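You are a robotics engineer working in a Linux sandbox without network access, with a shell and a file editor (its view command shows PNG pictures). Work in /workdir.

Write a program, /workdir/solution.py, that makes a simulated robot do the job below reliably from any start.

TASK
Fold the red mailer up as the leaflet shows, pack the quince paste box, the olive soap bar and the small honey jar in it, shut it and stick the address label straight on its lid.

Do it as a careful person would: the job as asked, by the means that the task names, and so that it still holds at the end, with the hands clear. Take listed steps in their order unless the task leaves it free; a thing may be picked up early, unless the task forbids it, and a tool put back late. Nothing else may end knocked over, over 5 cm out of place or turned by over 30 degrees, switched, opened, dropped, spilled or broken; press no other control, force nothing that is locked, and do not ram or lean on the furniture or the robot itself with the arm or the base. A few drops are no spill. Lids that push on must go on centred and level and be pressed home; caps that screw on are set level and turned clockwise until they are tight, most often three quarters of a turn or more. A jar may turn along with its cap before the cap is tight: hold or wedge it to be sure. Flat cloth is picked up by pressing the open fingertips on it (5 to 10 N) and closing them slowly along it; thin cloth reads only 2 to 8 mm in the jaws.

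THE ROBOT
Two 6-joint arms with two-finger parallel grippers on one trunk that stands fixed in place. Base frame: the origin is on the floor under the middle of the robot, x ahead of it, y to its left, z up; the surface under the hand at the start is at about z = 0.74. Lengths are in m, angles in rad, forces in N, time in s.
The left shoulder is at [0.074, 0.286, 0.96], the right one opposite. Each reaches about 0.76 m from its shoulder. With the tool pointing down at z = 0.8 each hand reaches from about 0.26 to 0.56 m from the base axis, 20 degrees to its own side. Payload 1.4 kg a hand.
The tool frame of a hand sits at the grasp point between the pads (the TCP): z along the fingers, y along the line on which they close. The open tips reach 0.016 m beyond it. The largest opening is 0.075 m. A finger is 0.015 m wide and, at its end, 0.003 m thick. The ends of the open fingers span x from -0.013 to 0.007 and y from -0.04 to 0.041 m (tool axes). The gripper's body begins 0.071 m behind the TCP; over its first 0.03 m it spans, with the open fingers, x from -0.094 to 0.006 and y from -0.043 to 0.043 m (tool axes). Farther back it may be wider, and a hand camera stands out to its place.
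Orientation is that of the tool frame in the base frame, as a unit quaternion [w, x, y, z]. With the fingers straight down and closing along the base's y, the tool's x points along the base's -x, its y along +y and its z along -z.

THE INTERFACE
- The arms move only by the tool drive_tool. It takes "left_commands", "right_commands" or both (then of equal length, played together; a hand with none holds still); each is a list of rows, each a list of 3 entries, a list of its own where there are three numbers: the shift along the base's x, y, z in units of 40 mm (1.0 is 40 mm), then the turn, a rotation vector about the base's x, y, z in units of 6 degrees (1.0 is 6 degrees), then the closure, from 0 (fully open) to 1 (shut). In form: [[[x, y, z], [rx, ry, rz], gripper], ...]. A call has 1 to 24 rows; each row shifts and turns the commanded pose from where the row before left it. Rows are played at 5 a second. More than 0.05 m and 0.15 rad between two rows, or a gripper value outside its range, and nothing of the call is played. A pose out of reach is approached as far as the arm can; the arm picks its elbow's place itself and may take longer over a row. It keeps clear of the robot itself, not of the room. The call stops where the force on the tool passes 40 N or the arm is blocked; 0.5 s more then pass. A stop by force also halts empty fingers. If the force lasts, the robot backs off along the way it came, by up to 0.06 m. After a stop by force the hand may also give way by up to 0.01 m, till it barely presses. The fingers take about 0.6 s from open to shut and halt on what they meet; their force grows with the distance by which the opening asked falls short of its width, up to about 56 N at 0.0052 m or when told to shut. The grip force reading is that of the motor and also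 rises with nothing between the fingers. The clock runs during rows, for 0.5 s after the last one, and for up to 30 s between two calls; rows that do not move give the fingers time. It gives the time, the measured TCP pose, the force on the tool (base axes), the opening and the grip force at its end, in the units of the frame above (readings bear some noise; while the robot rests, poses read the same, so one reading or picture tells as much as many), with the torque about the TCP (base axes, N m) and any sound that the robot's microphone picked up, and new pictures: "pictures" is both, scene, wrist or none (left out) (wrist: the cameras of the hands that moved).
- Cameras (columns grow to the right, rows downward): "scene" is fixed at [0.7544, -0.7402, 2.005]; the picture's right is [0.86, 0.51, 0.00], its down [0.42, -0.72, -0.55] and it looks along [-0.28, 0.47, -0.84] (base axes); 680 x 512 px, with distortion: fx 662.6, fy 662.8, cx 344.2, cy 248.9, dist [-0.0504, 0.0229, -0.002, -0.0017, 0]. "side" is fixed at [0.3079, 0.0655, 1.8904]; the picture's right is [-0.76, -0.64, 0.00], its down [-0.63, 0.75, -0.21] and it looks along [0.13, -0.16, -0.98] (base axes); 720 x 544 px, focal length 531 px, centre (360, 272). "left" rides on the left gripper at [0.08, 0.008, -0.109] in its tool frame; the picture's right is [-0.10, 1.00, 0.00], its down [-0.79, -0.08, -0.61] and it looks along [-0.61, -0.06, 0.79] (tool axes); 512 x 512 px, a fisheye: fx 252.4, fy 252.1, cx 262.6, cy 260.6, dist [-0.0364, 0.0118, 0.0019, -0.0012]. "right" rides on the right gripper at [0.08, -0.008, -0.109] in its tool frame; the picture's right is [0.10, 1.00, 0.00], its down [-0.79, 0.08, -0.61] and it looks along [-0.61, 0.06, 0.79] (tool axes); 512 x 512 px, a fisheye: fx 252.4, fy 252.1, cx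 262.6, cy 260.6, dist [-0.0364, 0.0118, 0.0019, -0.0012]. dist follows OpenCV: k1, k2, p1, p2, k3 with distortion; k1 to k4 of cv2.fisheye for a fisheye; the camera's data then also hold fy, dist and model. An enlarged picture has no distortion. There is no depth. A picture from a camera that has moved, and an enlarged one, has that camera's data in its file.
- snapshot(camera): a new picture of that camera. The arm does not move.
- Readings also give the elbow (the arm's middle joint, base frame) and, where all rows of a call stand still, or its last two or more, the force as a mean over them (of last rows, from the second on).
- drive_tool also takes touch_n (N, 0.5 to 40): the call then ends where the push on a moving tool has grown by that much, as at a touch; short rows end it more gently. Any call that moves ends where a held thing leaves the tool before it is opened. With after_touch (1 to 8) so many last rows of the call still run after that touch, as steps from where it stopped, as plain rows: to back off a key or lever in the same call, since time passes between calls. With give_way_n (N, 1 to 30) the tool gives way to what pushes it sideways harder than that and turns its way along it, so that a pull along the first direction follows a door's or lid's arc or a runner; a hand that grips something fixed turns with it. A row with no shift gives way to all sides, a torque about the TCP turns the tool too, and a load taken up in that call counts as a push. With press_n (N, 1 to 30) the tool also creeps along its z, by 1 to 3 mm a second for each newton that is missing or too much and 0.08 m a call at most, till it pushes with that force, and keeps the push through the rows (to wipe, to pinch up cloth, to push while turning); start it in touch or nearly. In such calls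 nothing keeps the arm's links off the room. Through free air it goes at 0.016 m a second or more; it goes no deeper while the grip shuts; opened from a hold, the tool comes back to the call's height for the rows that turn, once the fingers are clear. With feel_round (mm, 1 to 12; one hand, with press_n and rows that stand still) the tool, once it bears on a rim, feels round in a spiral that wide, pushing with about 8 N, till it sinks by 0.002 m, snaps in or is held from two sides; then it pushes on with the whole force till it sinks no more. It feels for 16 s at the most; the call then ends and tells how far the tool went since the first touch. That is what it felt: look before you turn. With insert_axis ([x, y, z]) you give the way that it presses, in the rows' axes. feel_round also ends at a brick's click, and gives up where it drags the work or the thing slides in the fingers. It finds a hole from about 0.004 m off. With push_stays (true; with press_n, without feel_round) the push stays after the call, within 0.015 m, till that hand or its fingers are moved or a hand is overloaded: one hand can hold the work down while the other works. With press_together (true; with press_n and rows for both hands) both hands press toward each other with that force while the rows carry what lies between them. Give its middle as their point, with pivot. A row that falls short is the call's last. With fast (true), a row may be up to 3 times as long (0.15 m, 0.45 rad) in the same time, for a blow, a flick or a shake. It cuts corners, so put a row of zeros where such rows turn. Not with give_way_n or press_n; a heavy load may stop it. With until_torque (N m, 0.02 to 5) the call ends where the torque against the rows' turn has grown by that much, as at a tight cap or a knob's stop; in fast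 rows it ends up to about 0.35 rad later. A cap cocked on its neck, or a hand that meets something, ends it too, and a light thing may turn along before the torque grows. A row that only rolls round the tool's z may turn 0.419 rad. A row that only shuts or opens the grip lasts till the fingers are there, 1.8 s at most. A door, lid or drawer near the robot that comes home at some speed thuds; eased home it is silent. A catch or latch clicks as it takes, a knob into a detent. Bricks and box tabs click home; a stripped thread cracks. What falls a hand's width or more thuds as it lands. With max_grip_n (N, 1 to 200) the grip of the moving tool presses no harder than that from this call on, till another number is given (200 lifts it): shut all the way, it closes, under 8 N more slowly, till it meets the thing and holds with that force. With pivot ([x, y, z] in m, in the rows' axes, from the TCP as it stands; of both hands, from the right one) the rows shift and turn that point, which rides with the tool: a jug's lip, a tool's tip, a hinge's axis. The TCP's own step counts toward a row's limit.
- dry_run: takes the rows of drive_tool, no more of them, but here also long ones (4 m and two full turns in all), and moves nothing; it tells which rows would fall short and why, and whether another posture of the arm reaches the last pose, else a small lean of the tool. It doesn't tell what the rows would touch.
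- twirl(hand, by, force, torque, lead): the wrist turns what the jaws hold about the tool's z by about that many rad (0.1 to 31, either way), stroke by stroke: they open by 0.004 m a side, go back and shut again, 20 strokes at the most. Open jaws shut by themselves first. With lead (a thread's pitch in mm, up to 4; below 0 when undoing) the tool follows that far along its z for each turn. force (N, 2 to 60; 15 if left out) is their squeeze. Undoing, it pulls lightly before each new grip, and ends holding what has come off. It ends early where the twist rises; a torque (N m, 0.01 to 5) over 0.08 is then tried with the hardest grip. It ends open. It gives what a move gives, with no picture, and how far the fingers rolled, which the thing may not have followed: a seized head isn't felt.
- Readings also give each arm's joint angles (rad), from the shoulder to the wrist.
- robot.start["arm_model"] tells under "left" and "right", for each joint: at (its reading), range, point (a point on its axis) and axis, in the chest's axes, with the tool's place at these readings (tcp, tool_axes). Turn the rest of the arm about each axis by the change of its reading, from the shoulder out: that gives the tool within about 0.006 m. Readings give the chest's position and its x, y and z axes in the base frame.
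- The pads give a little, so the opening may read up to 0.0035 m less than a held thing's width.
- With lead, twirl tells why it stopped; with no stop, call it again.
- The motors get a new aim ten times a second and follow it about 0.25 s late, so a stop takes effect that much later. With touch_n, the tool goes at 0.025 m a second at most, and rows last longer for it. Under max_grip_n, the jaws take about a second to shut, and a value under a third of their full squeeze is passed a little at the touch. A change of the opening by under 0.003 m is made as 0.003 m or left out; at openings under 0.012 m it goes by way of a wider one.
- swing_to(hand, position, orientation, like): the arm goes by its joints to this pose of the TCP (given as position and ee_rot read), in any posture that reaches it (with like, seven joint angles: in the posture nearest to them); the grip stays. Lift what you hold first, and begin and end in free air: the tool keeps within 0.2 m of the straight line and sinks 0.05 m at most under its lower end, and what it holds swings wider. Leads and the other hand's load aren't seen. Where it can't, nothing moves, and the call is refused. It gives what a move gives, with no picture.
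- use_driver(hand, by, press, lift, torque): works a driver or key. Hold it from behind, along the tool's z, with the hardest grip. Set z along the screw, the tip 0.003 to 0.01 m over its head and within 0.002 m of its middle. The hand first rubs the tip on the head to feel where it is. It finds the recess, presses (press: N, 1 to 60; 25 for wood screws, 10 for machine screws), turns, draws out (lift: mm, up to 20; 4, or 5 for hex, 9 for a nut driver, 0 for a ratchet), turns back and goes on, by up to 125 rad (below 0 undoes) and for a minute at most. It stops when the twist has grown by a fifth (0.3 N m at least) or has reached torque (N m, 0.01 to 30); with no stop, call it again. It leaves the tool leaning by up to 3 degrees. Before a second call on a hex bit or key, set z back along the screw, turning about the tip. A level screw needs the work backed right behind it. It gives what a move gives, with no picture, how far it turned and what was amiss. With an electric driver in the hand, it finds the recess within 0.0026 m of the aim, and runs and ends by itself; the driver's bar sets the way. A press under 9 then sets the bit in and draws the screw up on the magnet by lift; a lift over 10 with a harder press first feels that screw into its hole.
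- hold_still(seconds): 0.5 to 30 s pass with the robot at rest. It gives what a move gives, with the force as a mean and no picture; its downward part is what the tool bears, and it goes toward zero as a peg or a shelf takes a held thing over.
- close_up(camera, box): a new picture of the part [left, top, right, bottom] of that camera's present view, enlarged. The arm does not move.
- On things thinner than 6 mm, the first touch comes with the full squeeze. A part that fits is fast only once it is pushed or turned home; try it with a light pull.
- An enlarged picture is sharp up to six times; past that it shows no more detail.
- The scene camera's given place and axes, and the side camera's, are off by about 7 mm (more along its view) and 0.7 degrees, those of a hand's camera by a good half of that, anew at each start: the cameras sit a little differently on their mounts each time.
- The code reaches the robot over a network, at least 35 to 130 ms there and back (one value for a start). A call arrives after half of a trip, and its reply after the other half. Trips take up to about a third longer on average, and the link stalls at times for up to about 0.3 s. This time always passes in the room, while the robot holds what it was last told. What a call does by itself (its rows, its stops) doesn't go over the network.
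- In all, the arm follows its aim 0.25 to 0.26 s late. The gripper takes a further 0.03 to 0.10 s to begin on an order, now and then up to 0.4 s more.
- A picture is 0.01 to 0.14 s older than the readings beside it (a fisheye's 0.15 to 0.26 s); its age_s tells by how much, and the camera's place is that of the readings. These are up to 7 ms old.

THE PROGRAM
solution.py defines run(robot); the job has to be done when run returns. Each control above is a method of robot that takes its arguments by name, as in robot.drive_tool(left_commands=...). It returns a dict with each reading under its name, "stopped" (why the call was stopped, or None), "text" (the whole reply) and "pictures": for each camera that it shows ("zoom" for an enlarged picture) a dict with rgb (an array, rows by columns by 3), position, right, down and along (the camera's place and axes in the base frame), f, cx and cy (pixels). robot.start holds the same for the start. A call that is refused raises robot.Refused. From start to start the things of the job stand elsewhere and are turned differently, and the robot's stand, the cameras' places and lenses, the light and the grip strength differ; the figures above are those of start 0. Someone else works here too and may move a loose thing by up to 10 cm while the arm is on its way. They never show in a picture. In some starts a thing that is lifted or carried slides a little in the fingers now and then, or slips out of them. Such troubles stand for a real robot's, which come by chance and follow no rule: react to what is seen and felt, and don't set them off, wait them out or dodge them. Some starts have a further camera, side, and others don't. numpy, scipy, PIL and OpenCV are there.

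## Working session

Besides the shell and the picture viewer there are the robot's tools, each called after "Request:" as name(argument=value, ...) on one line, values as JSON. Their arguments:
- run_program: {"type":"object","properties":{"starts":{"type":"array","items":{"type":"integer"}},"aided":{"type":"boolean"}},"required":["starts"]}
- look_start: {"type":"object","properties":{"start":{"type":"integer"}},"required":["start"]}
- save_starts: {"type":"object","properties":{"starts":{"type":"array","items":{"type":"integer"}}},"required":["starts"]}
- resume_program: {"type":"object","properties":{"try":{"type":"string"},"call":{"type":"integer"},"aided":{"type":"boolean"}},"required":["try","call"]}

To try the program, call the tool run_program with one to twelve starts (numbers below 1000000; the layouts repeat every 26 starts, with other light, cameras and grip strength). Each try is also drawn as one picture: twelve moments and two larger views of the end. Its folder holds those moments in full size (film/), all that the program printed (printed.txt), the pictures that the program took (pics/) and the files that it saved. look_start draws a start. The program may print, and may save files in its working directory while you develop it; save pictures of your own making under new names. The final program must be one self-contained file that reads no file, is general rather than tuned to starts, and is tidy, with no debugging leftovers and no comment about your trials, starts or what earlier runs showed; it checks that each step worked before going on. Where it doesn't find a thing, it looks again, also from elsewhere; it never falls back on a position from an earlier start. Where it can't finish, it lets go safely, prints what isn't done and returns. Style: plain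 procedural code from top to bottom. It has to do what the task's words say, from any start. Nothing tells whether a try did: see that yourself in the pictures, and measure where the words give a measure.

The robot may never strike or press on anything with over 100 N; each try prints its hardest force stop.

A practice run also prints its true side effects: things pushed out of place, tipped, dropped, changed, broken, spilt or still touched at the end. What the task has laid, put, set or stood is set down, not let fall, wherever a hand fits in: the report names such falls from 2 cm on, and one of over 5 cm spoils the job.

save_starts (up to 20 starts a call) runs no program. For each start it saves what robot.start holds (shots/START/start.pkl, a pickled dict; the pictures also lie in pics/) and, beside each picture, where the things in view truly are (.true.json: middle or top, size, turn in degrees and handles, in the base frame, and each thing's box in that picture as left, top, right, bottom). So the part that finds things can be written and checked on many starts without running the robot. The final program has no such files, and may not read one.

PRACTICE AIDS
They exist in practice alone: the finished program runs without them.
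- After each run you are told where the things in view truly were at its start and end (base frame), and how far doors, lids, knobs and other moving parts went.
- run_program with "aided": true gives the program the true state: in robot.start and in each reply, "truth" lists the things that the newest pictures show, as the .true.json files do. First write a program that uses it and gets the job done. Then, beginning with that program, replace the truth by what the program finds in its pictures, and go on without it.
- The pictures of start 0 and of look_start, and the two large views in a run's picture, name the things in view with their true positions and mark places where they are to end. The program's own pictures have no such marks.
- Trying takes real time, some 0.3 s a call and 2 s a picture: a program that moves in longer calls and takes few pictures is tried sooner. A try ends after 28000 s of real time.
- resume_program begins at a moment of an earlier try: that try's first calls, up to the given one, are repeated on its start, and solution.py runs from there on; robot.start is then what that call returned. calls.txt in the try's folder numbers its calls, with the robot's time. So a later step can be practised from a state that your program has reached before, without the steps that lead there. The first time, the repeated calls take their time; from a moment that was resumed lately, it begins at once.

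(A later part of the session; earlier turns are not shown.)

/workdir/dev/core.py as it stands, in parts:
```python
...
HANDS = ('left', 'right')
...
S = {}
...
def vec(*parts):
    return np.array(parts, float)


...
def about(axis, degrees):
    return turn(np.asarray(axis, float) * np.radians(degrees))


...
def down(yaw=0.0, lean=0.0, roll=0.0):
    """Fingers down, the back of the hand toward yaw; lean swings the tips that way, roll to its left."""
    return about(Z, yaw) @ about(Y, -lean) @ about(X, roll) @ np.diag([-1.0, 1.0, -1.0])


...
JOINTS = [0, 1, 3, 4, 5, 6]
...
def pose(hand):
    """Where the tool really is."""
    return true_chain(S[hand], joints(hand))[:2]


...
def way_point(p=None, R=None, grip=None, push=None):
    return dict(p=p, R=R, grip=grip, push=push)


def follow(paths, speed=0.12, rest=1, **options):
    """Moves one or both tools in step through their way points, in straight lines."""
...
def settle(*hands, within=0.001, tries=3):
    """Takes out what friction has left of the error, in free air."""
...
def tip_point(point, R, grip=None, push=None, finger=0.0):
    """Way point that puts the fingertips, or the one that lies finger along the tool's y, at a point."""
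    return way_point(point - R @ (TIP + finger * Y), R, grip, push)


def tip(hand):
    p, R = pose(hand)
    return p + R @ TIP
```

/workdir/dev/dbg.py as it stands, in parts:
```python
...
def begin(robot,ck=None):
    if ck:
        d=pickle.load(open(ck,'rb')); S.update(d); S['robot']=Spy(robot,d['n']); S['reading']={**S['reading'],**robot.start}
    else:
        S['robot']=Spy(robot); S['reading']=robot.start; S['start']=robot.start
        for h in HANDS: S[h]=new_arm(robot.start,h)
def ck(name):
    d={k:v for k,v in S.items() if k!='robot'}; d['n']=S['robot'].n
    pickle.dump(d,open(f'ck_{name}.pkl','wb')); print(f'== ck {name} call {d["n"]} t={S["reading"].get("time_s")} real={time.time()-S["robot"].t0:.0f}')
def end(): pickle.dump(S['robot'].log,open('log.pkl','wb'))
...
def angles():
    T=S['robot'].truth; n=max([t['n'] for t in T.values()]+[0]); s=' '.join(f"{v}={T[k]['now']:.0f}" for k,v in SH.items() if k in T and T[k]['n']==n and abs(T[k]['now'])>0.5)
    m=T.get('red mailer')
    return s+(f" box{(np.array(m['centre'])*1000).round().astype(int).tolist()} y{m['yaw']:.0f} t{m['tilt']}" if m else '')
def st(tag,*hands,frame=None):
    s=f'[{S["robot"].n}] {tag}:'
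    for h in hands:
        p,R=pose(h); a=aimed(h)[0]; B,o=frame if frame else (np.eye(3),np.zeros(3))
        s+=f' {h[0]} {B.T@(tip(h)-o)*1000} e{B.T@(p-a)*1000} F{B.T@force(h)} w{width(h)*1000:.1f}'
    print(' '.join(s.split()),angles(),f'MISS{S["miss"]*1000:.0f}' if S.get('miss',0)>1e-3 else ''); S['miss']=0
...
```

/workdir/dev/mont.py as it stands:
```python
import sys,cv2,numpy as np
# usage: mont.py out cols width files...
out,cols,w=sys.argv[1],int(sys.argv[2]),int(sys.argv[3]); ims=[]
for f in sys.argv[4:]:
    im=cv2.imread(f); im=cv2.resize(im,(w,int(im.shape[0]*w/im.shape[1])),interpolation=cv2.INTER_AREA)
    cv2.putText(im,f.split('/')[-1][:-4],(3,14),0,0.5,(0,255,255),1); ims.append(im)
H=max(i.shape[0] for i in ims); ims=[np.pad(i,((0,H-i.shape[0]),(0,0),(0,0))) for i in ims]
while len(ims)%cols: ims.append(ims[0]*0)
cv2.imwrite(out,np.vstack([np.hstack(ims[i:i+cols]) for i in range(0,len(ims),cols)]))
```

Request:
run_program(starts=[6], aided=true)

```text
start 6: the program ran to its end; ended at 20 s after 17 calls; force stops 0; side effects: fp box is still touched; picture: runs/006_start6/film.png
truly, at the start (base frame, m): red mailer middle [0.38, -0.051, 0.741], turned -84.0 degrees; quince paste box middle [0.555, 0.309, 0.749], turned 170.0 degrees; red mailer inside top [0.384, -0.051, 0.743], turned -84.0 degrees; olive soap bar middle [0.338, 0.341, 0.749], turned 68.0 degrees; small honey jar middle [0.404, -0.472, 0.759], turned -104.0 degrees; address label middle [0.532, -0.446, 0.815], turned -114.0 degrees; red mailer left front ear middle [0.276, 0.062, 0.741], turned to -0.0 degrees (shut 90.0, open 0.0); red mailer right inner wall middle [0.4, -0.249, 0.741], turned to 0.0 degrees (shut 90.0, open 0.0); red mailer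 right wall top middle [0.397, -0.215, 0.741], turned to 0.0 degrees (shut 90.0, open 0.0); red mailer right outer wall middle [0.393, -0.18, 0.741], turned to 0.0 degrees (shut 90.0, open 0.0); red mailer right front ear middle [0.301, -0.182, 0.741], turned to -0.0 degrees (shut 90.0, open 0.0); red mailer left outer wall middle [0.367, 0.078, 0.741], turned to 0.0 degrees (shut 90.0, open 0.0); red mailer left wall top middle [0.363, 0.113, 0.741], turned to 0.0 degrees (shut 90.0, open 0.0); red mailer left inner wall middle [0.36, 0.147, 0.741], turned to 0.0 degrees (shut 90.0, open 0.0); red mailer front wall middle [0.288, -0.06, 0.741], turned to 0.0 degrees (shut 90.0, open 0.0); red mailer right back ear middle [0.484, -0.163, 0.741], turned to 0.0 degrees (shut 90.0, open 0.0)
truly, at the end (base frame, m): red mailer middle [0.38, -0.051, 0.741], turned -84.0 degrees; quince paste box middle [0.555, 0.309, 0.749], turned 170.0 degrees; red mailer inside top [0.384, -0.051, 0.743], turned -84.0 degrees; olive soap bar middle [0.338, 0.341, 0.749], turned 68.0 degrees; small honey jar middle [0.404, -0.472, 0.759], turned -104.0 degrees; address label middle [0.532, -0.446, 0.815], turned -114.0 degrees; red mailer right inner wall middle [0.4, -0.249, 0.742], turned to 0.0 degrees (shut 90.0, open 0.0); red mailer right wall top middle [0.397, -0.215, 0.742], turned to -0.0 degrees (shut 90.0, open 0.0); red mailer left outer wall middle [0.367, 0.078, 0.741], turned to 0.0 degrees (shut 90.0, open 0.0); red mailer right outer wall middle [0.393, -0.18, 0.742], turned to 0.0 degrees (shut 90.0, open 0.0); red mailer front wall middle [0.288, -0.06, 0.741], turned to 0.0 degrees (shut 90.0, open 0.0); red mailer back wall middle [0.473, -0.042, 0.741], turned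 to 0.0 degrees (shut 90.0, open 0.0); red mailer left front ear middle [0.276, 0.062, 0.741], turned to 0.0 degrees (shut 90.0, open 0.0); red mailer left wall top middle [0.363, 0.113, 0.741], turned to -0.0 degrees (shut 90.0, open 0.0); red mailer left back ear middle [0.459, 0.08, 0.741], turned to 0.0 degrees (shut 90.0, open 0.0); red mailer right front ear middle [0.301, -0.182, 0.742], turned to 0.0 degrees (shut 90.0, open 0.0)
truly, parts that move: red mailer left front ear turns from 90 (shut) to 0 (open) degrees: -0 at the start, -0 to -0 on the way, 0 at the end; red mailer right inner wall turns from 90 (shut) to 0 (open) degrees: 0 at the start, 0 to 0 on the way, 0 at the end; red mailer right wall top turns from 90 (shut) to 0 (open) degrees: 0 at the start, 0 to 0 on the way, -0 at the end; red mailer right outer wall turns from 90 (shut) to 0 (open) degrees: 0 at the start, 0 to 0 on the way, 0 at the end; red mailer right front ear turns from 90 (shut) to 0 (open) degrees: -0 at the start, -0 to -0 on the way, 0 at the end; red mailer left outer wall turns from 90 (shut) to 0 (open) degrees: 0 at the start, 0 to 0 on the way, 0 at the end; red mailer left wall top turns from 90 (shut) to 0 (open) degrees: 0 at the start, 0 to 0 on the way, -0 at the end; red mailer left inner wall turns from 90 (shut) to 0 (open) degrees: 0 at the start, 0 to 0 on the way, 0 at the end
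[5] settle: l [-41.2 -3. 8.2] e[-1.1 -2.9 0.3] F[1.5 0.3 9.7] w0.0 r [237.2 -0.3 7.1] e[-0.7 -0.3 -1. ] F[0.9 0.7 2.3] w0.0  box[380, -51, 741] y-84 t0 
[6] down: l [-40.6 -5.7 5.6] e[-0.6 -5.6 2.7] F[-1. -2.3 20. ] w0.0 r [236.3 0.6 1.1] e[-1.6 0.5 0.1] F[ 0.8 -0.7 6.4] w0.0  box[380, -51, 741] y-84 t0 
[7] in: r [236.1 0.1 -0.3] e[ 5. 0. -1.3] F[6.2 6.7 0.3] w0.0  box[380, -51, 741] y-84 t0 
[8] push: r [232.3 -0.4 0.3] e[ 1.3 -0.4 -0.7] F[ 7.6 4.4 -0.3] w0.0  box[380, -51, 741] y-84 t0 
[10] a3: r [232.5 0.5 0.6] e[ 1.6 0.4 -3.7] F[ 6.4 6.1 -3.7] w0.0  box[380, -51, 741] y-84 t0 
[11] a6: r [215.9 -6.2 7.9] e[-14.1 -5.9 0. ] F[ 1.9 3.4 -3.6] w0.0  box[380, -51, 741] y-84 t0 
[12] a10: r [215.8 -5.1 11.6] e[-13.6 -4.8 -0.7] F[ 2.3 5.6 -4.9] w0.0  box[380, -51, 741] y-84 t0 
[13] a15: r [214.9 -5.9 15.6] e[-13.3 -5.5 -1.9] F[ 2.9 3.6 -3.8] w0.0  box[380, -51, 741] y-84 t0 
[14] a20: r [213.7 -6.4 20.1] e[-12.8 -6.1 -2.8] F[ 2.3 2.6 -3.9] w0.0  box[380, -51, 741] y-84 t0 
[15] a30: r [210.7 -4.3 28.8] e[-11.2 -4. -4. ] F[ 3.7 5.7 -3.1] w0.0  box[380, -51, 741] y-84 t0 
[16] a45: r [201.9 -4.3 40.1] e[-10.1 -4. -5.7] F[ 2.8 7.3 -4.1] w0.0  box[380, -51, 741] y-84 t0 
== ck a call 17 t=19.9 real=33
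```

```bash
cd /workdir; python3 dev/mont.py pics/m.png 2 680 $(ls runs/006_start6/pics/*zoom.png | head -1) runs/006_start6/pics/01*right.png
```

```text
[ WARN:0@0.029] global loadsave.cpp:275 findDecoder imread_('runs/006_start6/pics/01*right.png'): can't open/read file: check file path/integrity
Traceback (most recent call last):
  File "/workdir/dev/mont.py", line 5, in <module>
    im=cv2.imread(f); im=cv2.resize(im,(w,int(im.shape[0]*w/im.shape[1])),interpolation=cv2.INTER_AREA)
                                              ^^^^^^^^
AttributeError: 'NoneType' object has no attribute 'shape'
```

View /workdir/pics/m.png

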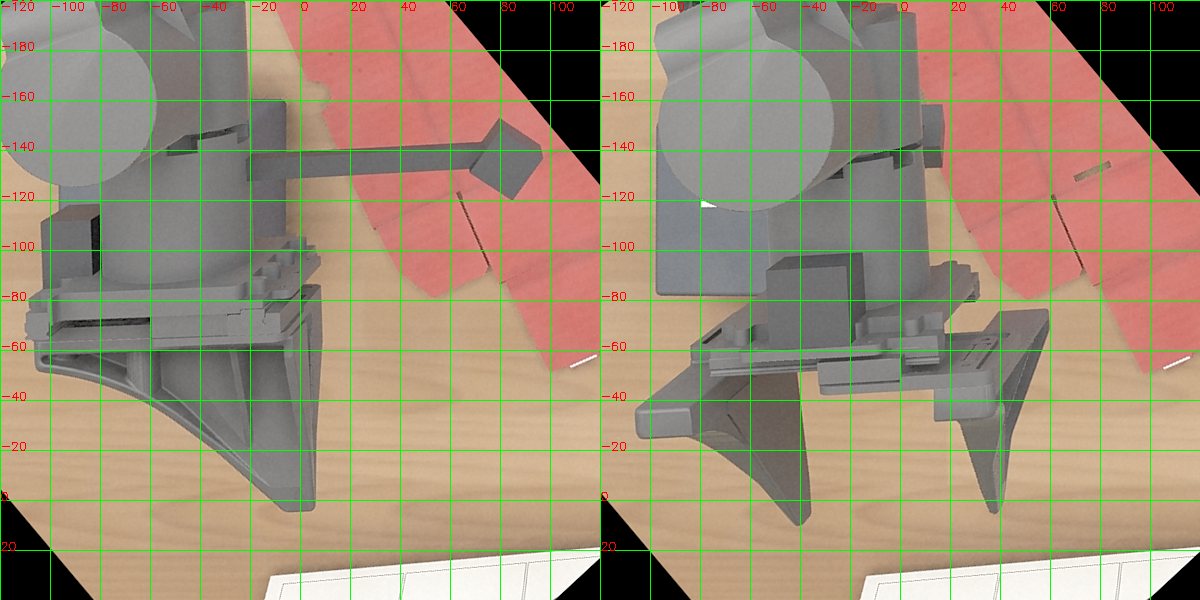

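```bash
cd /workdir; python3 dev/mont.py pics/m.png 2 560 $(ls runs/006_start6/pics/*zoom.png | head -1) $(ls runs/006_start6/pics/*right.png | tail -1)
```

```text
(no output)
```

View /workdir/pics/m.png

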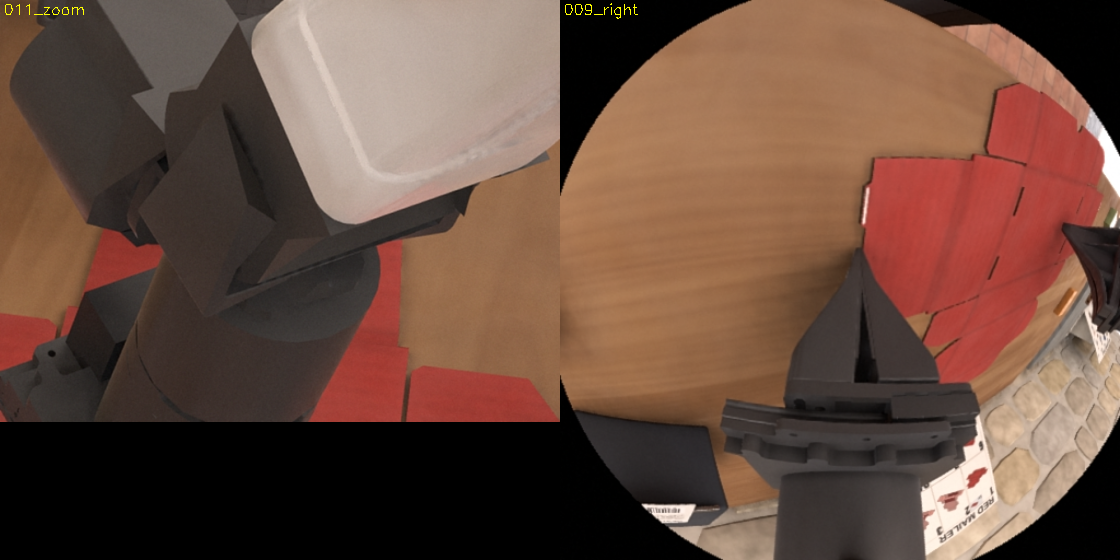

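```bash
cd /workdir; cat > solution.py <<'EOF'
import sys
sys.path.insert(0,'/workdir/dev')
from dbg import *
def run(robot):
    begin(robot)
    E=pickle.load(open('/workdir/dev/err6.pkl','rb'))
    for h in HANDS: S[h]['errors']=E[h]; S[h]['goal']=pose(h)
    B=about(Z,-84); o=vec(.38,-.051,.74); fr=(B,o)
    W=lambda x,y,z: o+B@vec(x,y,z)/1000
    Rl=down(-45,20); Rr=down(6,0,25)
    follow({'left':[tip_point(W(-20,0,30),Rl,1)],'right':[tip_point(W(240,0,50),Rr,1)]},pictures='wrist')
    follow({'left':[tip_point(W(-20,0,7),Rl,1),way_point(push=vec(0,0,-14))]},speed=.04)
    for roll,g,f in ((30,0,3),(50,0,3),(12,0,3),(0,1,3),(0,1,6),(-15,1,5),(30,0,6)):
        Rr=down(6,0,roll); fi=-0.039*(1-g)
        P=lambda x,z,push=None: tip_point(W(x,0,z),Rr,g,push,fi)
        follow({'right':[P(245,50,vec(0,0,0)),P(235,8)]}); follow({'right':[P(235,5)]},speed=.05); settle('right')
        follow({'right':[P(235,-1),P(231,-1),P(231,-1,B@vec(-f,0,0))]},speed=.02)
        s=f'roll{roll} g{g} f{f}:'
        t=lambda: (B.T@(tip('right')+pose('right')[1]@Y*fi-o)*1000)[[0,2]]
        s+=f' {t()}'
        for z in (2,5,9,15):
            follow({'right':[P(230,z)]},speed=.02); s+=f' | {t()} '+angles().split('box')[0]
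        print(s,angles())
        follow({'right':[P(230,15,vec(0,0,0)),P(250,15),P(250,50)]})
    end()
EOF
```

```text
(no output)
```

Request:
run_program(starts=[6], aided=true)

```text
start 6: the program ran to its end; ended at 96 s after 77 calls; force stops 0; side effects: fp box is still touched; picture: runs/007_start6/film.png
truly, at the start (base frame, m): red mailer middle [0.38, -0.051, 0.741], turned -84.0 degrees; quince paste box middle [0.555, 0.309, 0.749], turned 170.0 degrees; red mailer inside top [0.384, -0.051, 0.743], turned -84.0 degrees; olive soap bar middle [0.338, 0.341, 0.749], turned 68.0 degrees; small honey jar middle [0.404, -0.472, 0.759], turned -104.0 degrees; address label middle [0.532, -0.446, 0.815], turned -114.0 degrees; red mailer left front ear middle [0.276, 0.062, 0.741], turned to -0.0 degrees (shut 90.0, open 0.0); red mailer right inner wall middle [0.4, -0.249, 0.741], turned to 0.0 degrees (shut 90.0, open 0.0); red mailer right wall top middle [0.397, -0.215, 0.741], turned to 0.0 degrees (shut 90.0, open 0.0); red mailer right outer wall middle [0.393, -0.18, 0.741], turned to 0.0 degrees (shut 90.0, open 0.0); red mailer right front ear middle [0.301, -0.182, 0.741], turned to -0.0 degrees (shut 90.0, open 0.0); red mailer left outer wall middle [0.367, 0.078, 0.741], turned to 0.0 degrees (shut 90.0, open 0.0); red mailer left wall top middle [0.363, 0.113, 0.741], turned to 0.0 degrees (shut 90.0, open 0.0); red mailer left inner wall middle [0.36, 0.147, 0.741], turned to 0.0 degrees (shut 90.0, open 0.0); red mailer front wall middle [0.288, -0.06, 0.741], turned to 0.0 degrees (shut 90.0, open 0.0); red mailer right back ear middle [0.484, -0.163, 0.741], turned to 0.0 degrees (shut 90.0, open 0.0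)
truly, at the end (base frame, m): red mailer middle [0.38, -0.051, 0.741], turned -84.0 degrees; quince paste box middle [0.555, 0.309, 0.749], turned 170.0 degrees; red mailer inside top [0.384, -0.05, 0.743], turned -84.0 degrees; olive soap bar middle [0.338, 0.341, 0.749], turned 68.0 degrees; small honey jar middle [0.404, -0.472, 0.759], turned -104.0 degrees; address label middle [0.532, -0.446, 0.815], turned -114.0 degrees; red mailer right inner wall middle [0.4, -0.249, 0.742], turned to 0.8 degrees (shut 90.0, open 0.0); red mailer front wall middle [0.288, -0.06, 0.741], turned to 0.0 degrees (shut 90.0, open 0.0); red mailer right wall top middle [0.397, -0.215, 0.742], turned to 0.6 degrees (shut 90.0, open 0.0); red mailer left outer wall middle [0.367, 0.079, 0.741], turned to 0.0 degrees (shut 90.0, open 0.0); red mailer back wall middle [0.473, -0.041, 0.741], turned to 0.0 degrees (shut 90.0, open 0.0); red mailer right outer wall middle [0.393, -0.18, 0.741], turned to -0.0 degrees (shut 90.0, open 0.0); red mailer left front ear middle [0.276, 0.062, 0.741], turned to 0.0 degrees (shut 90.0, open 0.0); red mailer left back ear middle [0.459, 0.08, 0.741], turned to 0.0 degrees (shut 90.0, open 0.0); red mailer left wall top middle [0.363, 0.113, 0.742], turned to -0.0 degrees (shut 90.0, open 0.0); red mailer right front ear middle [0.301, -0.182, 0.742], turned to 0.0 degrees (shut 90.0, open 0.0)
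truly, parts that move: red mailer left front ear turns from 90 (shut) to 0 (open) degrees: -0 at the start, -0 to -0 on the way, 0 at the end; red mailer right inner wall turns from 90 (shut) to 0 (open) degrees: 0 at the start, 0 to 4.4 on the way, 0.8 at the end; red mailer right wall top turns from 90 (shut) to 0 (open) degrees: 0 at the start, 0 to 4.5 on the way, 0.6 at the end; red mailer right outer wall turns from 90 (shut) to 0 (open) degrees: 0 at the start, 0 to 4.3 on the way, -0 at the end; red mailer right front ear turns from 90 (shut) to 0 (open) degrees: -0 at the start, -0 to -0 on the way, 0 at the end; red mailer left outer wall turns from 90 (shut) to 0 (open) degrees: 0 at the start, 0 to 0 on the way, 0 at the end; red mailer left wall top turns from 90 (shut) to 0 (open) degrees: 0 at the start, 0 to 0 on the way, -0 at the end; red mailer left inner wall turns from 90 (shut) to 0 (open) degrees: 0 at the start, 0 to 0 on the way, 0 at the end
roll30 g0 f3: [232.7   0.4] | [232.1   0.1]   | [232.1   0.7]   | [232.5   5.7] RO=2 RT=1 RI=1  | [215.6  16.1] RT=1 RI=1  RT=1 RI=1 box[380, -51, 741] y-84 t0
roll50 g0 f3: [232.5   0.2] | [232.4  -0.2] RT=1 RI=1  | [232.8   1.4] RO=1 RT=1 RI=1  | [232.6   4.9] RO=2 RT=1 RI=1  | [232.6   9.8] RO=3 RT=2 RI=2  RO=3 RT=2 RI=2 box[380, -51, 741] y-84 t0
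roll12 g0 f3: [233.    0.1] | [231.3  -0.4] RT=1 RI=1  | [231.3   1.1] RO=1 RT=1 RI=1  | [231.2   6.6] RO=3 RT=2 RI=1  | [230.4  12.7] RO=4 RT=3 RI=3  RO=4 RT=3 RI=3 box[380, -51, 741] y-84 t0
roll0 g1 f3: [231.5   0.5] | [231.5  -0. ] RT=1 RI=1  | [231.5   2.5] RO=1 RT=1 RI=1  | [231.1   7.4] RO=3 RT=2 RI=2  | [230.3  12.2] RO=4 RT=3 RI=3  RO=4 RT=3 RI=3 box[380, -51, 741] y-84 t0
roll0 g1 f6: [231.8   0.1] | [231.5  -0.3] RI=1  | [231.8   3.3] RT=2 RI=2  | [231.1   5.5] RT=3 RI=3  | [230.3  13.7] RO=2 RT=4 RI=4  RO=2 RT=4 RI=4 box[380, -51, 741] y-84 t0
roll-15 g1 f5: [231.8   0.7] | [231.7  -0.4]   | [231.7   1.3] RT=1 RI=1  | [231.5   6.4] RT=3 RI=3  | [230.7  12.3] RO=2 RT=4 RI=4  RO=2 RT=4 RI=4 box[380, -51, 741] y-84 t0
roll30 g0 f6: [231.4   0.8] | [231.2  -0.1] RT=1 RI=1  | [231.3   0.5] RT=1 RI=1  | [231.2   4.7] RO=2 RT=1 RI=1  | [230.2  14.6] RO=3 RT=4 RI=4  RO=3 RT=4 RI=4 box[380, -51, 741] y-84 t0
```

```bash
cd /workdir; cat > solution.py <<'EOF'
import sys
sys.path.insert(0,'/workdir/dev')
from dbg import *
def run(robot):
    begin(robot)
    E=pickle.load(open('/workdir/dev/err6.pkl','rb'))
    for h in HANDS: S[h]['errors']=E[h]; S[h]['goal']=pose(h)
    B=about(Z,-84); o=vec(.38,-.051,.74); fr=(B,o)
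    W=lambda x,y,z: o+B@vec(x,y,z)/1000
    Rl=down(-70,30); Rr=down(96,0,0)
    follow({'left':[tip_point(W(-60,40,30),Rl,1)],'right':[tip_point(W(60,-135,50),Rr,1)]},pictures='wrist')
    follow({'left':[tip_point(W(-60,40,8),Rl,1),way_point(push=vec(0,0,-12))]},speed=.04)
    def P(a,r=63,off=3.5,drop=0,f=0):
        t=np.radians(a); return tip_point(W(60,-61.5-r*np.cos(t)-off*(1 if a<90 else np.sin(t)),1.5+r*np.sin(t)-drop-(0 if a<90 else off*np.cos(t))),Rr,1,B@vec(0,np.cos(t),-np.sin(t))*f)
    follow({'right':[tip_point(W(60,-132,5),Rr,1)]},speed=.05); settle('right')
    follow({'right':[tip_point(W(60,-132,-1),Rr,1),P(0,drop=2.5),P(0,drop=2.5,f=3)]},speed=.02); st('edge','right',frame=fr)
    for a,f in ((5,3),(10,3),(20,3),(30,2),(45,1),(60,0)):
        follow({'right':[P(a,drop=2.5,f=f)]},speed=.03); st(f'a{a}','right',frame=fr)
    follow({'right':[P(50,drop=5),P(30,off=10,drop=5)]},speed=.04,pictures='wrist'); st('released','right',frame=fr)
    for top in (90,110,130,150):
        follow({'right':[P(a,r=63 if a<70 else 53,drop=5 if a<70 else 0) for a in range(top-50,top+1,10)]},speed=.06); st(f'top{top}','right',frame=fr)
        follow({'right':[P(a,r=63 if a<70 else 53,drop=5 if a<70 else 0) for a in range(top-10,top-61,-10)]},speed=.06); st(f'  rel','right',frame=fr)
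        S['robot'].hold_still(seconds=5); st('  wait',frame=fr)
    S['robot'].hold_still(seconds=30); st('  wait',frame=fr)
    S['robot'].snapshot(camera='right')
    ck('a')
    end()
EOF
```

```text
(no output)
```

Request:
run_program(starts=[6], aided=true)

```text
start 6: the program ran to its end; ended at 92 s after 27 calls; force stops 0; side effects: fp box is still touched; picture: runs/008_start6/film.png
truly, at the start (base frame, m): red mailer middle [0.38, -0.051, 0.741], turned -84.0 degrees; quince paste box middle [0.555, 0.309, 0.749], turned 170.0 degrees; red mailer inside top [0.384, -0.051, 0.743], turned -84.0 degrees; olive soap bar middle [0.338, 0.341, 0.749], turned 68.0 degrees; small honey jar middle [0.404, -0.472, 0.759], turned -104.0 degrees; address label middle [0.532, -0.446, 0.815], turned -114.0 degrees; red mailer left front ear middle [0.276, 0.062, 0.741], turned to -0.0 degrees (shut 90.0, open 0.0); red mailer right inner wall middle [0.4, -0.249, 0.741], turned to 0.0 degrees (shut 90.0, open 0.0); red mailer right wall top middle [0.397, -0.215, 0.741], turned to 0.0 degrees (shut 90.0, open 0.0); red mailer right outer wall middle [0.393, -0.18, 0.741], turned to 0.0 degrees (shut 90.0, open 0.0); red mailer right front ear middle [0.301, -0.182, 0.741], turned to -0.0 degrees (shut 90.0, open 0.0); red mailer left outer wall middle [0.367, 0.078, 0.741], turned to 0.0 degrees (shut 90.0, open 0.0); red mailer left wall top middle [0.363, 0.113, 0.741], turned to 0.0 degrees (shut 90.0, open 0.0); red mailer left inner wall middle [0.36, 0.147, 0.741], turned to 0.0 degrees (shut 90.0, open 0.0); red mailer front wall middle [0.288, -0.06, 0.741], turned to 0.0 degrees (shut 90.0, open 0.0); red mailer right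 back ear middle [0.484, -0.163, 0.741], turned to 0.0 degrees (shut 90.0, open 0.0)
truly, at the end (base frame, m): red mailer middle [0.381, -0.051, 0.741], turned -84.0 degrees; quince paste box middle [0.555, 0.309, 0.749], turned 170.0 degrees; red mailer inside top [0.385, -0.051, 0.743], turned -84.0 degrees; olive soap bar middle [0.338, 0.341, 0.749], turned 68.0 degrees; small honey jar middle [0.404, -0.472, 0.759], turned -104.0 degrees; address label middle [0.532, -0.446, 0.815], turned -114.0 degrees; red mailer left outer wall middle [0.367, 0.078, 0.741], turned to 0.0 degrees (shut 90.0, open 0.0); red mailer left back ear middle [0.459, 0.08, 0.742], turned to 0.0 degrees (shut 90.0, open 0.0); red mailer back wall middle [0.474, -0.041, 0.741], turned to 0.0 degrees (shut 90.0, open 0.0); red mailer right front ear middle [0.303, -0.183, 0.742], turned to -0.0 degrees (shut 90.0, open 0.0); red mailer front wall middle [0.289, -0.061, 0.742], turned to 0.8 degrees (shut 90.0, open 0.0); red mailer left wall top middle [0.363, 0.113, 0.742], turned to -0.0 degrees (shut 90.0, open 0.0); red mailer right outer wall middle [0.395, -0.181, 0.742], turned to -0.0 degrees (shut 90.0, open 0.0); red mailer left inner wall middle [0.359, 0.147, 0.742], turned to -0.0 degrees (shut 90.0, open 0.0); red mailer left front ear middle [0.276, 0.06, 0.742], turned to -0.0 degrees (shut 90.0, open 0.0); red mailer right wall top middle [0.399, -0.215, 0.742], turned to 0.0 degrees (shut 90.0, open 0.0)
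truly, parts that move: red mailer left front ear turns from 90 (shut) to 0 (open) degrees: -0 at the start, -0 to -0 on the way, -0 at the end; red mailer right inner wall turns from 90 (shut) to 0 (open) degrees: 0 at the start, 0 to 0 on the way, 0 at the end; red mailer right wall top turns from 90 (shut) to 0 (open) degrees: 0 at the start, 0 to 0 on the way, 0 at the end; red mailer right outer wall turns from 90 (shut) to 0 (open) degrees: 0 at the start, 0 to 0 on the way, -0 at the end; red mailer right front ear turns from 90 (shut) to 0 (open) degrees: -0 at the start, -0 to -0 on the way, -0 at the end; red mailer left outer wall turns from 90 (shut) to 0 (open) degrees: 0 at the start, 0 to 0 on the way, 0 at the end; red mailer left wall top turns from 90 (shut) to 0 (open) degrees: 0 at the start, 0 to 0 on the way, -0 at the end; red mailer left inner wall turns from 90 (shut) to 0 (open) degrees: 0 at the start, 0 to 0 on the way, -0 at the end
[6] edge: r [ 60.1 -124. -1.7] e[ 0. 3.8 -0.7] F[ 2.3 -6.4 1.8] w0.0  box[381, -51, 741] y-84 t0 
[7] a5: r [ 59.7 -123. 2.7] e[-0.4 4.6 -1.7] F[-0.2 -3.2 -5.8] w0.0 F=4 box[381, -51, 742] y-84 t0 
[8] a10: r [ 53. -109.6 14.2] e[-6.9 16.6 4.2] F[-1.7 -1.2 -3.3] w0.0 F=1 box[381, -51, 741] y-84 t0 
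[9] a20: r [ 53.3 -105. 22.5] e[-6.5 18.2 1.9] F[-1. -1. -4.1] w0.0 F=1 box[381, -51, 741] y-84 t0 
[10] a30: r [ 57.1 -105.9 32.3] e[-2.9 12.9 1.8] F[-1.5 -1.6 -5. ] w0.0 F=1 box[381, -51, 741] y-84 t0 
[11] a45: r [ 61. -103.7 43.7] e[0.7 5.4 0.2] F[-1.2 -1.2 -5.5] w0.0 F=1 box[381, -51, 741] y-84 t0 
[12] a60: r [ 63.1 -94. 54.9] e[2.7 2.3 1.4] F[ 3.3 -5.6 0.7] w0.0 F=1 box[381, -51, 741] y-84 t0 
[13] released: r [ 65.4 -123.8 27.3] e[ 5.1 2. -0.7] F[-0.6 3.9 1.4] w0.0 F=1 box[381, -51, 741] y-84 t0 
[14] top90: r [ 62.9 -63.5 54.9] e[2.5 1.3 0.4] F[ 3.1 -6.5 0.7] w0.0 F=1 box[381, -51, 741] y-84 t0 
[15] rel: r [ 66. -118.4 26.9] e[ 5.7 1. -1.1] F[0.7 1.2 3.4] w0.0 F=1 box[381, -51, 741] y-84 t0 
[16] wait: F=1 box[381, -51, 741] y-84 t0 
[17] top110: r [ 62. -45.9 53.1] e[1.7 0.6 0.6] F[ 2.9 -7.3 1.4] w0.0 F=1 box[381, -51, 741] y-84 t0 
[18] rel: r [ 64.4 -105.2 44.1] e[ 4.1 0.2 -0.6] F[-3.8 6.4 -3. ] w0.0 F=1 box[381, -51, 741] y-84 t0 
[19] wait: F=1 box[381, -51, 741] y-84 t0 
[20] top130: r [ 62.1 -30. 44.4] e[1.8 0.1 0.1] F[ 2. -7.5 1.4] w0.0 F=1 box[381, -51, 741] y-84 t0 
[21] rel: r [ 65.5 -81.6 50.8] e[ 5.2 1.4 -0.5] F[-3. 6.7 -1.9] w0.0 F=1 box[381, -51, 741] y-84 t0 
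[22] wait: F=1 box[381, -51, 741] y-84 t0 
[23] top150: r [ 63.7 -21.8 30.2] e[ 3.4 -4.1 -0.8] F[ 2.9 -4.9 0.7] w0.0 F=1 box[381, -51, 741] y-84 t0 
[24] rel: r [ 63. -64.1 53.1] e[ 2.7 0.9 -1.4] F[-2.6 6.1 -1.1] w0.0 F=1 box[381, -51, 741] y-84 t0 
[25] wait: F=1 box[381, -51, 741] y-84 t0 
[26] wait: F=1 box[381, -51, 741] y-84 t0 
== ck a call 27 t=56.0 real=133
```

```bash
cd /workdir; python3 - <<'EOF'
s=open('solution.py').read()
s=s.replace("push=vec(0,0,-12)","push=vec(0,0,-20)").replace("P(0,drop=2.5,f=3)","P(0,drop=2.5,f=7)").replace("((5,3),(10,3),(20,3),(30,2),(45,1),(60,0))","((5,7),(10,7),(20,5),(30,4),(45,2),(60,0))")
s=s.replace("        S['robot'].hold_still(seconds=5); st('  wait',frame=fr)\n","").replace("seconds=30","seconds=6")
s=s.replace("    for top in","    if S['robot'].truth['front wall']['now']<5: return\n    for top in")
open('solution.py','w').write(s)
EOF
```

```text
(no output)
```

Request:
run_program(starts=[6], aided=true)

```text
start 6: the program ran to its end; ended at 22 s after 13 calls; force stops 0; side effects: fp box is still touched; picture: runs/009_start6/film.png
truly, at the start (base frame, m): red mailer middle [0.38, -0.051, 0.741], turned -84.0 degrees; quince paste box middle [0.555, 0.309, 0.749], turned 170.0 degrees; red mailer inside top [0.384, -0.051, 0.743], turned -84.0 degrees; olive soap bar middle [0.338, 0.341, 0.749], turned 68.0 degrees; small honey jar middle [0.404, -0.472, 0.759], turned -104.0 degrees; address label middle [0.532, -0.446, 0.815], turned -114.0 degrees; red mailer left front ear middle [0.276, 0.062, 0.741], turned to -0.0 degrees (shut 90.0, open 0.0); red mailer right inner wall middle [0.4, -0.249, 0.741], turned to 0.0 degrees (shut 90.0, open 0.0); red mailer right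 wall top middle [0.397, -0.215, 0.741], turned to 0.0 degrees (shut 90.0, open 0.0); red mailer right outer wall middle [0.393, -0.18, 0.741], turned to 0.0 degrees (shut 90.0, open 0.0); red mailer right front ear middle [0.301, -0.182, 0.741], turned to -0.0 degrees (shut 90.0, open 0.0); red mailer left outer wall middle [0.367, 0.078, 0.741], turned to 0.0 degrees (shut 90.0, open 0.0); red mailer left wall top middle [0.363, 0.113, 0.741], turned to 0.0 degrees (shut 90.0, open 0.0); red mailer left inner wall middle [0.36, 0.147, 0.741], turned to 0.0 degrees (shut 90.0, open 0.0); red mailer front wall middle [0.288, -0.06, 0.741], turned to 0.0 degrees (shut 90.0, open 0.0); red mailer right back ear middle [0.484, -0.163, 0.741], turned to 0.0 degrees (shut 90.0, open 0.0)
truly, at the end (base frame, m): red mailer middle [0.385, -0.052, 0.741], turned -82.0 degrees; quince paste box middle [0.555, 0.309, 0.749], turned 170.0 degrees; red mailer inside top [0.389, -0.052, 0.743], turned -82.0 degrees; olive soap bar middle [0.338, 0.341, 0.749], turned 68.0 degrees; small honey jar middle [0.404, -0.472, 0.759], turned -104.0 degrees; address label middle [0.532, -0.446, 0.815], turned -114.0 degrees; red mailer left outer wall middle [0.366, 0.076, 0.742], turned to 0.0 degrees (shut 90.0, open 0.0); red mailer left back ear middle [0.458, 0.082, 0.742], turned to 0.0 degrees (shut 90.0, open 0.0); red mailer front wall middle [0.293, -0.066, 0.742], turned to 0.2 degrees (shut 90.0, open 0.0); red mailer right front ear middle [0.312, -0.187, 0.742], turned to 0.0 degrees (shut 90.0, open 0.0); red mailer back wall middle [0.477, -0.039, 0.741], turned to 0.0 degrees (shut 90.0, open 0.0); red mailer left wall top middle [0.361, 0.111, 0.742], turned to -0.0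 degrees (shut 90.0, open 0.0); red mailer left inner wall middle [0.356, 0.145, 0.742], turned to -0.0 degrees (shut 90.0, open 0.0); red mailer left front ear middle [0.276, 0.055, 0.742], turned to 0.0 degrees (shut 90.0, open 0.0); red mailer right outer wall middle [0.403, -0.181, 0.742], turned to 0.0 degrees (shut 90.0, open 0.0); red mailer left lid wing middle [0.552, 0.084, 0.742], turned to 0.0 degrees (shut 90.0, open 0.0)
truly, parts that move: red mailer left front ear turns from 90 (shut) to 0 (open) degrees: -0 at the start, -0 to -0 on the way, 0 at the end; red mailer right inner wall turns from 90 (shut) to 0 (open) degrees: 0 at the start, 0 to 0 on the way, 0 at the end; red mailer right wall top turns from 90 (shut) to 0 (open) degrees: 0 at the start, 0 to 0 on the way, 0 at the end; red mailer right outer wall turns from 90 (shut) to 0 (open) degrees: 0 at the start, 0 to 0 on the way, 0 at the end; red mailer right front ear turns from 90 (shut) to 0 (open) degrees: -0 at the start, -0 to -0 on the way, 0 at the end; red mailer left outer wall turns from 90 (shut) to 0 (open) degrees: 0 at the start, 0 to 0 on the way, 0 at the end; red mailer left wall top turns from 90 (shut) to 0 (open) degrees: 0 at the start, 0 to 0 on the way, -0 at the end; red mailer left inner wall turns from 90 (shut) to 0 (open) degrees: 0 at the start, 0 to 0 on the way, -0 at the end
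[6] edge: r [ 62.1 -119.2 -0.5] e[1.9 8.5 0.5] F[ 3.9 -10.5 1.9] w0.0 F=1 box[383, -52, 742] y-83 t0 
[7] a5: r [ 63.1 -117.8 2.7] e[ 2.9 9.5 -1.7] F[ 0.5 -6.5 -5.9] w0.0 F=5 box[384, -52, 742] y-82 t0 
[8] a10: r [ 63.8 -117.3 6.6] e[ 3.5 9.3 -3.3] F[ 1.1 -5.3 -6.5] w0.0 F=8 box[384, -52, 742] y-82 t0 
[9] a20: r [ 46.7 -90.4 27.1] e[-12.8 32.1 6.4] F[-0.8 -1.2 -3. ] w0.0  box[385, -52, 741] y-82 t0 
[10] a30: r [ 52.7 -95. 32.8] e[-7.2 23.2 2.2] F[-1.9 -1.2 -5.2] w0.0  box[385, -52, 741] y-82 t0 
[11] a45: r [ 59.7 -98.5 43.2] e[-0.5 10.3 -0.3] F[-1.5 -0.7 -5.4] w0.0  box[385, -52, 741] y-82 t0 
[12] a60: r [ 62.5 -94. 54.8] e[2.2 2.3 1.3] F[ 2.5 -6.3 1.1] w0.0  box[385, -52, 741] y-82 t0 
[13] released: r [ 64. -122.6 29. ] e[3.7 3.2 1. ] F[1. 2.5 2. ] w0.0  box[385, -52, 741] y-82 t0
```

```bash
cd /workdir; cat > solution.py <<'EOF'
import sys
sys.path.insert(0,'/workdir/dev')
from dbg import *
def run(robot):
    begin(robot)
    E=pickle.load(open('/workdir/dev/err6.pkl','rb'))
    for h in HANDS: S[h]['errors']=E[h]; S[h]['goal']=pose(h)
    B=about(Z,-84); o=vec(.38,-.051,.74); fr=(B,o)
    W=lambda x,y,z: o+B@vec(x,y,z)/1000
    Rh=down(96,20); Rr=down(-84,0,0); h='left'
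    follow({'right':[tip_point(W(10,25,30),Rh,0)],'left':[tip_point(W(-70,-135,50),Rr,1)]},pictures='wrist',speed=.2)
    follow({'right':[tip_point(W(10,25,8),Rh,0),way_point(push=vec(0,0,-15))]},speed=.05)
    def P(a,r=63,off=3.5,drop=0,f=0):
        t=np.radians(a); return tip_point(W(-70,-61.5-r*np.cos(t)-off*(1 if a<90 else np.sin(t)),1.5+r*np.sin(t)-drop-(0 if a<90 else off*np.cos(t))),Rr,1,B@vec(0,np.cos(t),-np.sin(t))*f)
    follow({h:[tip_point(W(-70,-132,-8),Rr,1)]},speed=.08); settle(h)
    follow({h:[P(0,drop=10),P(0,drop=10,f=5)]},speed=.03); st('edge',h,'right',frame=fr)
    for a,f in ((10,5),(20,5),(30,4),(45,2),(60,0)):
        follow({h:[P(a,drop=10,f=f)]},speed=.06); st(f'a{a}',h,frame=fr)
    follow({h:[P(50,drop=10),P(30,off=10,drop=10),P(10,off=10,drop=10)]},speed=.08); st('released',h,frame=fr)
    if S['robot'].truth['front wall']['now']<5: return
    for top in (90,110,130,150):
        a0=int(S['robot'].truth['front wall']['now'])
        follow({h:[P(a,r=63 if a<70 else 53,drop=10 if a<70 else 0,f=3 if a<45 else 0) for a in list(range(a0,top,10))+[top]]},speed=.08); st(f'top{top}',h,frame=fr)
        follow({h:[P(a,r=63 if a<70 else 53,drop=10 if a<70 else 0) for a in range(top-10,top-81,-10)]},speed=.08); st(f'  rel',h,frame=fr)
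    S['robot'].hold_still(seconds=6); st('  wait',frame=fr)
    ck('a')
    end()
EOF
```

```text
(no output)
```

Request:
run_program(starts=[6], aided=true)

```text
start 6: the program ran to its end; ended at 20 s after 13 calls; force stops 0; side effects: fp box is still touched; picture: runs/010_start6/film.png
truly, at the start (base frame, m): red mailer middle [0.38, -0.051, 0.741], turned -84.0 degrees; quince paste box middle [0.555, 0.309, 0.749], turned 170.0 degrees; red mailer inside top [0.384, -0.051, 0.743], turned -84.0 degrees; olive soap bar middle [0.338, 0.341, 0.749], turned 68.0 degrees; small honey jar middle [0.404, -0.472, 0.759], turned -104.0 degrees; address label middle [0.532, -0.446, 0.815], turned -114.0 degrees; red mailer left front ear middle [0.276, 0.062, 0.741], turned to -0.0 degrees (shut 90.0, open 0.0); red mailer right inner wall middle [0.4, -0.249, 0.741], turned to 0.0 degrees (shut 90.0, open 0.0); red mailer right wall top middle [0.397, -0.215, 0.741], turned to 0.0 degrees (shut 90.0, open 0.0); red mailer right outer wall middle [0.393, -0.18, 0.741], turned to 0.0 degrees (shut 90.0, open 0.0); red mailer right front ear middle [0.301, -0.182, 0.741], turned to -0.0 degrees (shut 90.0, open 0.0); red mailer left outer wall middle [0.367, 0.078, 0.741], turned to 0.0 degrees (shut 90.0, open 0.0); red mailer left wall top middle [0.363, 0.113, 0.741], turned to 0.0 degrees (shut 90.0, open 0.0); red mailer left inner wall middle [0.36, 0.147, 0.741], turned to 0.0 degrees (shut 90.0, open 0.0); red mailer front wall middle [0.288, -0.06, 0.741], turned to 0.0 degrees (shut 90.0, open 0.0); red mailer right back ear middle [0.484, -0.163, 0.741], turned to 0.0 degrees (shut 90.0, open 0.0)
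truly, at the end (base frame, m): red mailer middle [0.381, -0.05, 0.741], turned -85.0 degrees; quince paste box middle [0.555, 0.309, 0.749], turned 170.0 degrees; red mailer inside top [0.385, -0.05, 0.743], turned -85.0 degrees; olive soap bar middle [0.338, 0.341, 0.749], turned 68.0 degrees; small honey jar middle [0.404, -0.472, 0.759], turned -104.0 degrees; address label middle [0.532, -0.446, 0.815], turned -114.0 degrees; red mailer left front ear middle [0.279, 0.064, 0.742], turned to -0.0 degrees (shut 90.0, open 0.0); red mailer back wall middle [0.474, -0.042, 0.741], turned to 0.0 degrees (shut 90.0, open 0.0); red mailer front wall middle [0.289, -0.058, 0.742], turned to 0.1 degrees (shut 90.0, open 0.0); red mailer right outer wall middle [0.393, -0.179, 0.742], turned to 0.0 degrees (shut 90.0, open 0.0); red mailer right back ear middle [0.484, -0.164, 0.742], turned to 0.0 degrees (shut 90.0, open 0.0); red mailer right wall top middle [0.396, -0.214, 0.742], turned to -0.0 degrees (shut 90.0, open 0.0); red mailer left outer wall middle [0.37, 0.08, 0.742], turned to 0.0 degrees (shut 90.0, open 0.0); red mailer right front ear middle [0.301, -0.18, 0.742], turned to 0.0 degrees (shut 90.0, open 0.0); red mailer left back ear middle [0.462, 0.08, 0.742], turned to 0.0 degrees (shut 90.0, open 0.0); red mailer lid middle [0.565, -0.033, 0.741], turned to -0.0 degrees (shut 90.0, open 0.0)
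truly, parts that move: red mailer left front ear turns from 90 (shut) to 0 (open) degrees: -0 at the start, -0 to -0 on the way, -0 at the end; red mailer right inner wall turns from 90 (shut) to 0 (open) degrees: 0 at the start, 0 to 0 on the way, 0 at the end; red mailer right wall top turns from 90 (shut) to 0 (open) degrees: 0 at the start, 0 to 0 on the way, -0 at the end; red mailer right outer wall turns from 90 (shut) to 0 (open) degrees: 0 at the start, 0 to 0 on the way, 0 at the end; red mailer right front ear turns from 90 (shut) to 0 (open) degrees: -0 at the start, -0 to -0 on the way, 0 at the end; red mailer left outer wall turns from 90 (shut) to 0 (open) degrees: 0 at the start, 0 to 0 on the way, 0 at the end; red mailer left wall top turns from 90 (shut) to 0 (open) degrees: 0 at the start, 0 to 0 on the way, -0 at the end; red mailer left inner wall turns from 90 (shut) to 0 (open) degrees: 0 at the start, 0 to 0 on the way, 0 at the end
[7] edge: l [ -70.3 -125.2 -6.4] e[-0.3 2.8 2.1] F[-6.8 -7.3 1.2] w0.0 r [13.8 20.9 4.6] e[ 3.6 -3.9 -3.3] F[ 1.6 -1.5 18.4] w74.9  box[380, -51, 742] y-84 t0 
[8] a10: l [ -70.9 -124.5 -3.8] e[-0.7 2.5 -6.2] F[-0.1 -4.4 -6.4] w0.0 F=2 box[381, -51, 742] y-84 t0 
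[9] a20: l [ -71.2 -122.8 3.7] e[-1.1 1.4 -9.3] F[ 1.7 -4.5 -7. ] w0.0 F=9 box[381, -50, 742] y-85 t0 
[10] a30: l [ -72.3 -120.7 12.6] e[ -2.1 -1. -10.4] F[ 0.2 -3.8 -6.4] w0.0 F=8 box[381, -50, 742] y-85 t0 
[11] a45: l [ -69.2 -103. 33.2] e[ 0.8 6.2 -2.8] F[ 1. -0.8 -4. ] w0.0  box[381, -50, 741] y-85 t0 
[12] a60: l [ -69.7 -101.4 36.4] e[ 0.3 -5.1 -9.7] F[-0.4 -1.4 -4.9] w0.0  box[381, -50, 741] y-85 t0 
[13] released: l [ -71. -138.9 -7.6] e[ -1. -5.5 -10. ] F[0.3 1.6 4. ] w0.0  box[381, -50, 741] y-85 t0
```

```bash
cd /workdir; cat > dev/lg.py <<'EOF'
import pickle,sys,glob; sys.path.insert(0,'dev')
from dbg import *
run,h=glob.glob(f'runs/{sys.argv[1]}*')[0],sys.argv[2]; a,b=(int(sys.argv[3]),int(sys.argv[4])) if len(sys.argv)>3 else (0,9999)
for l in pickle.load(open(run+'/log.pkl','rb')):
    if a<=l['n']<=b and h+'_joint angles' in l['r']:
        q=np.array(l['r'][h+'_joint angles'])[JOINTS]; A=l['arms'][h]
        print(' '.join(f"{l['n']} t{l['r']['time_s']} q{q.round(2).tolist()} q-sent{((q-A['sent'])*1000).round().astype(int)} q-aim{((q-A['aim'])*1000).round().astype(int)} way{A['way']}".split()), [x for x in l['r']['text'].split('\n') if not x.startswith(('left','right','time','chest'))])
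EOF
python3 dev/lg.py 010 left 5 13; python3 dev/lg.py 009 right 5 13
```

```text
Traceback (most recent call last):
  File "/workdir/dev/lg.py", line 4, in <module>
    for l in pickle.load(open(run+'/log.pkl','rb')):
                         ~~~~^^^^^^^^^^^^^^^^^^^^^
FileNotFoundError: [Errno 2] No such file or directory: 'runs/010_start6/log.pkl'
Traceback (most recent call last):
  File "/workdir/dev/lg.py", line 4, in <module>
    for l in pickle.load(open(run+'/log.pkl','rb')):
                         ~~~~^^^^^^^^^^^^^^^^^^^^^
FileNotFoundError: [Errno 2] No such file or directory: 'runs/009_start6/log.pkl'
```

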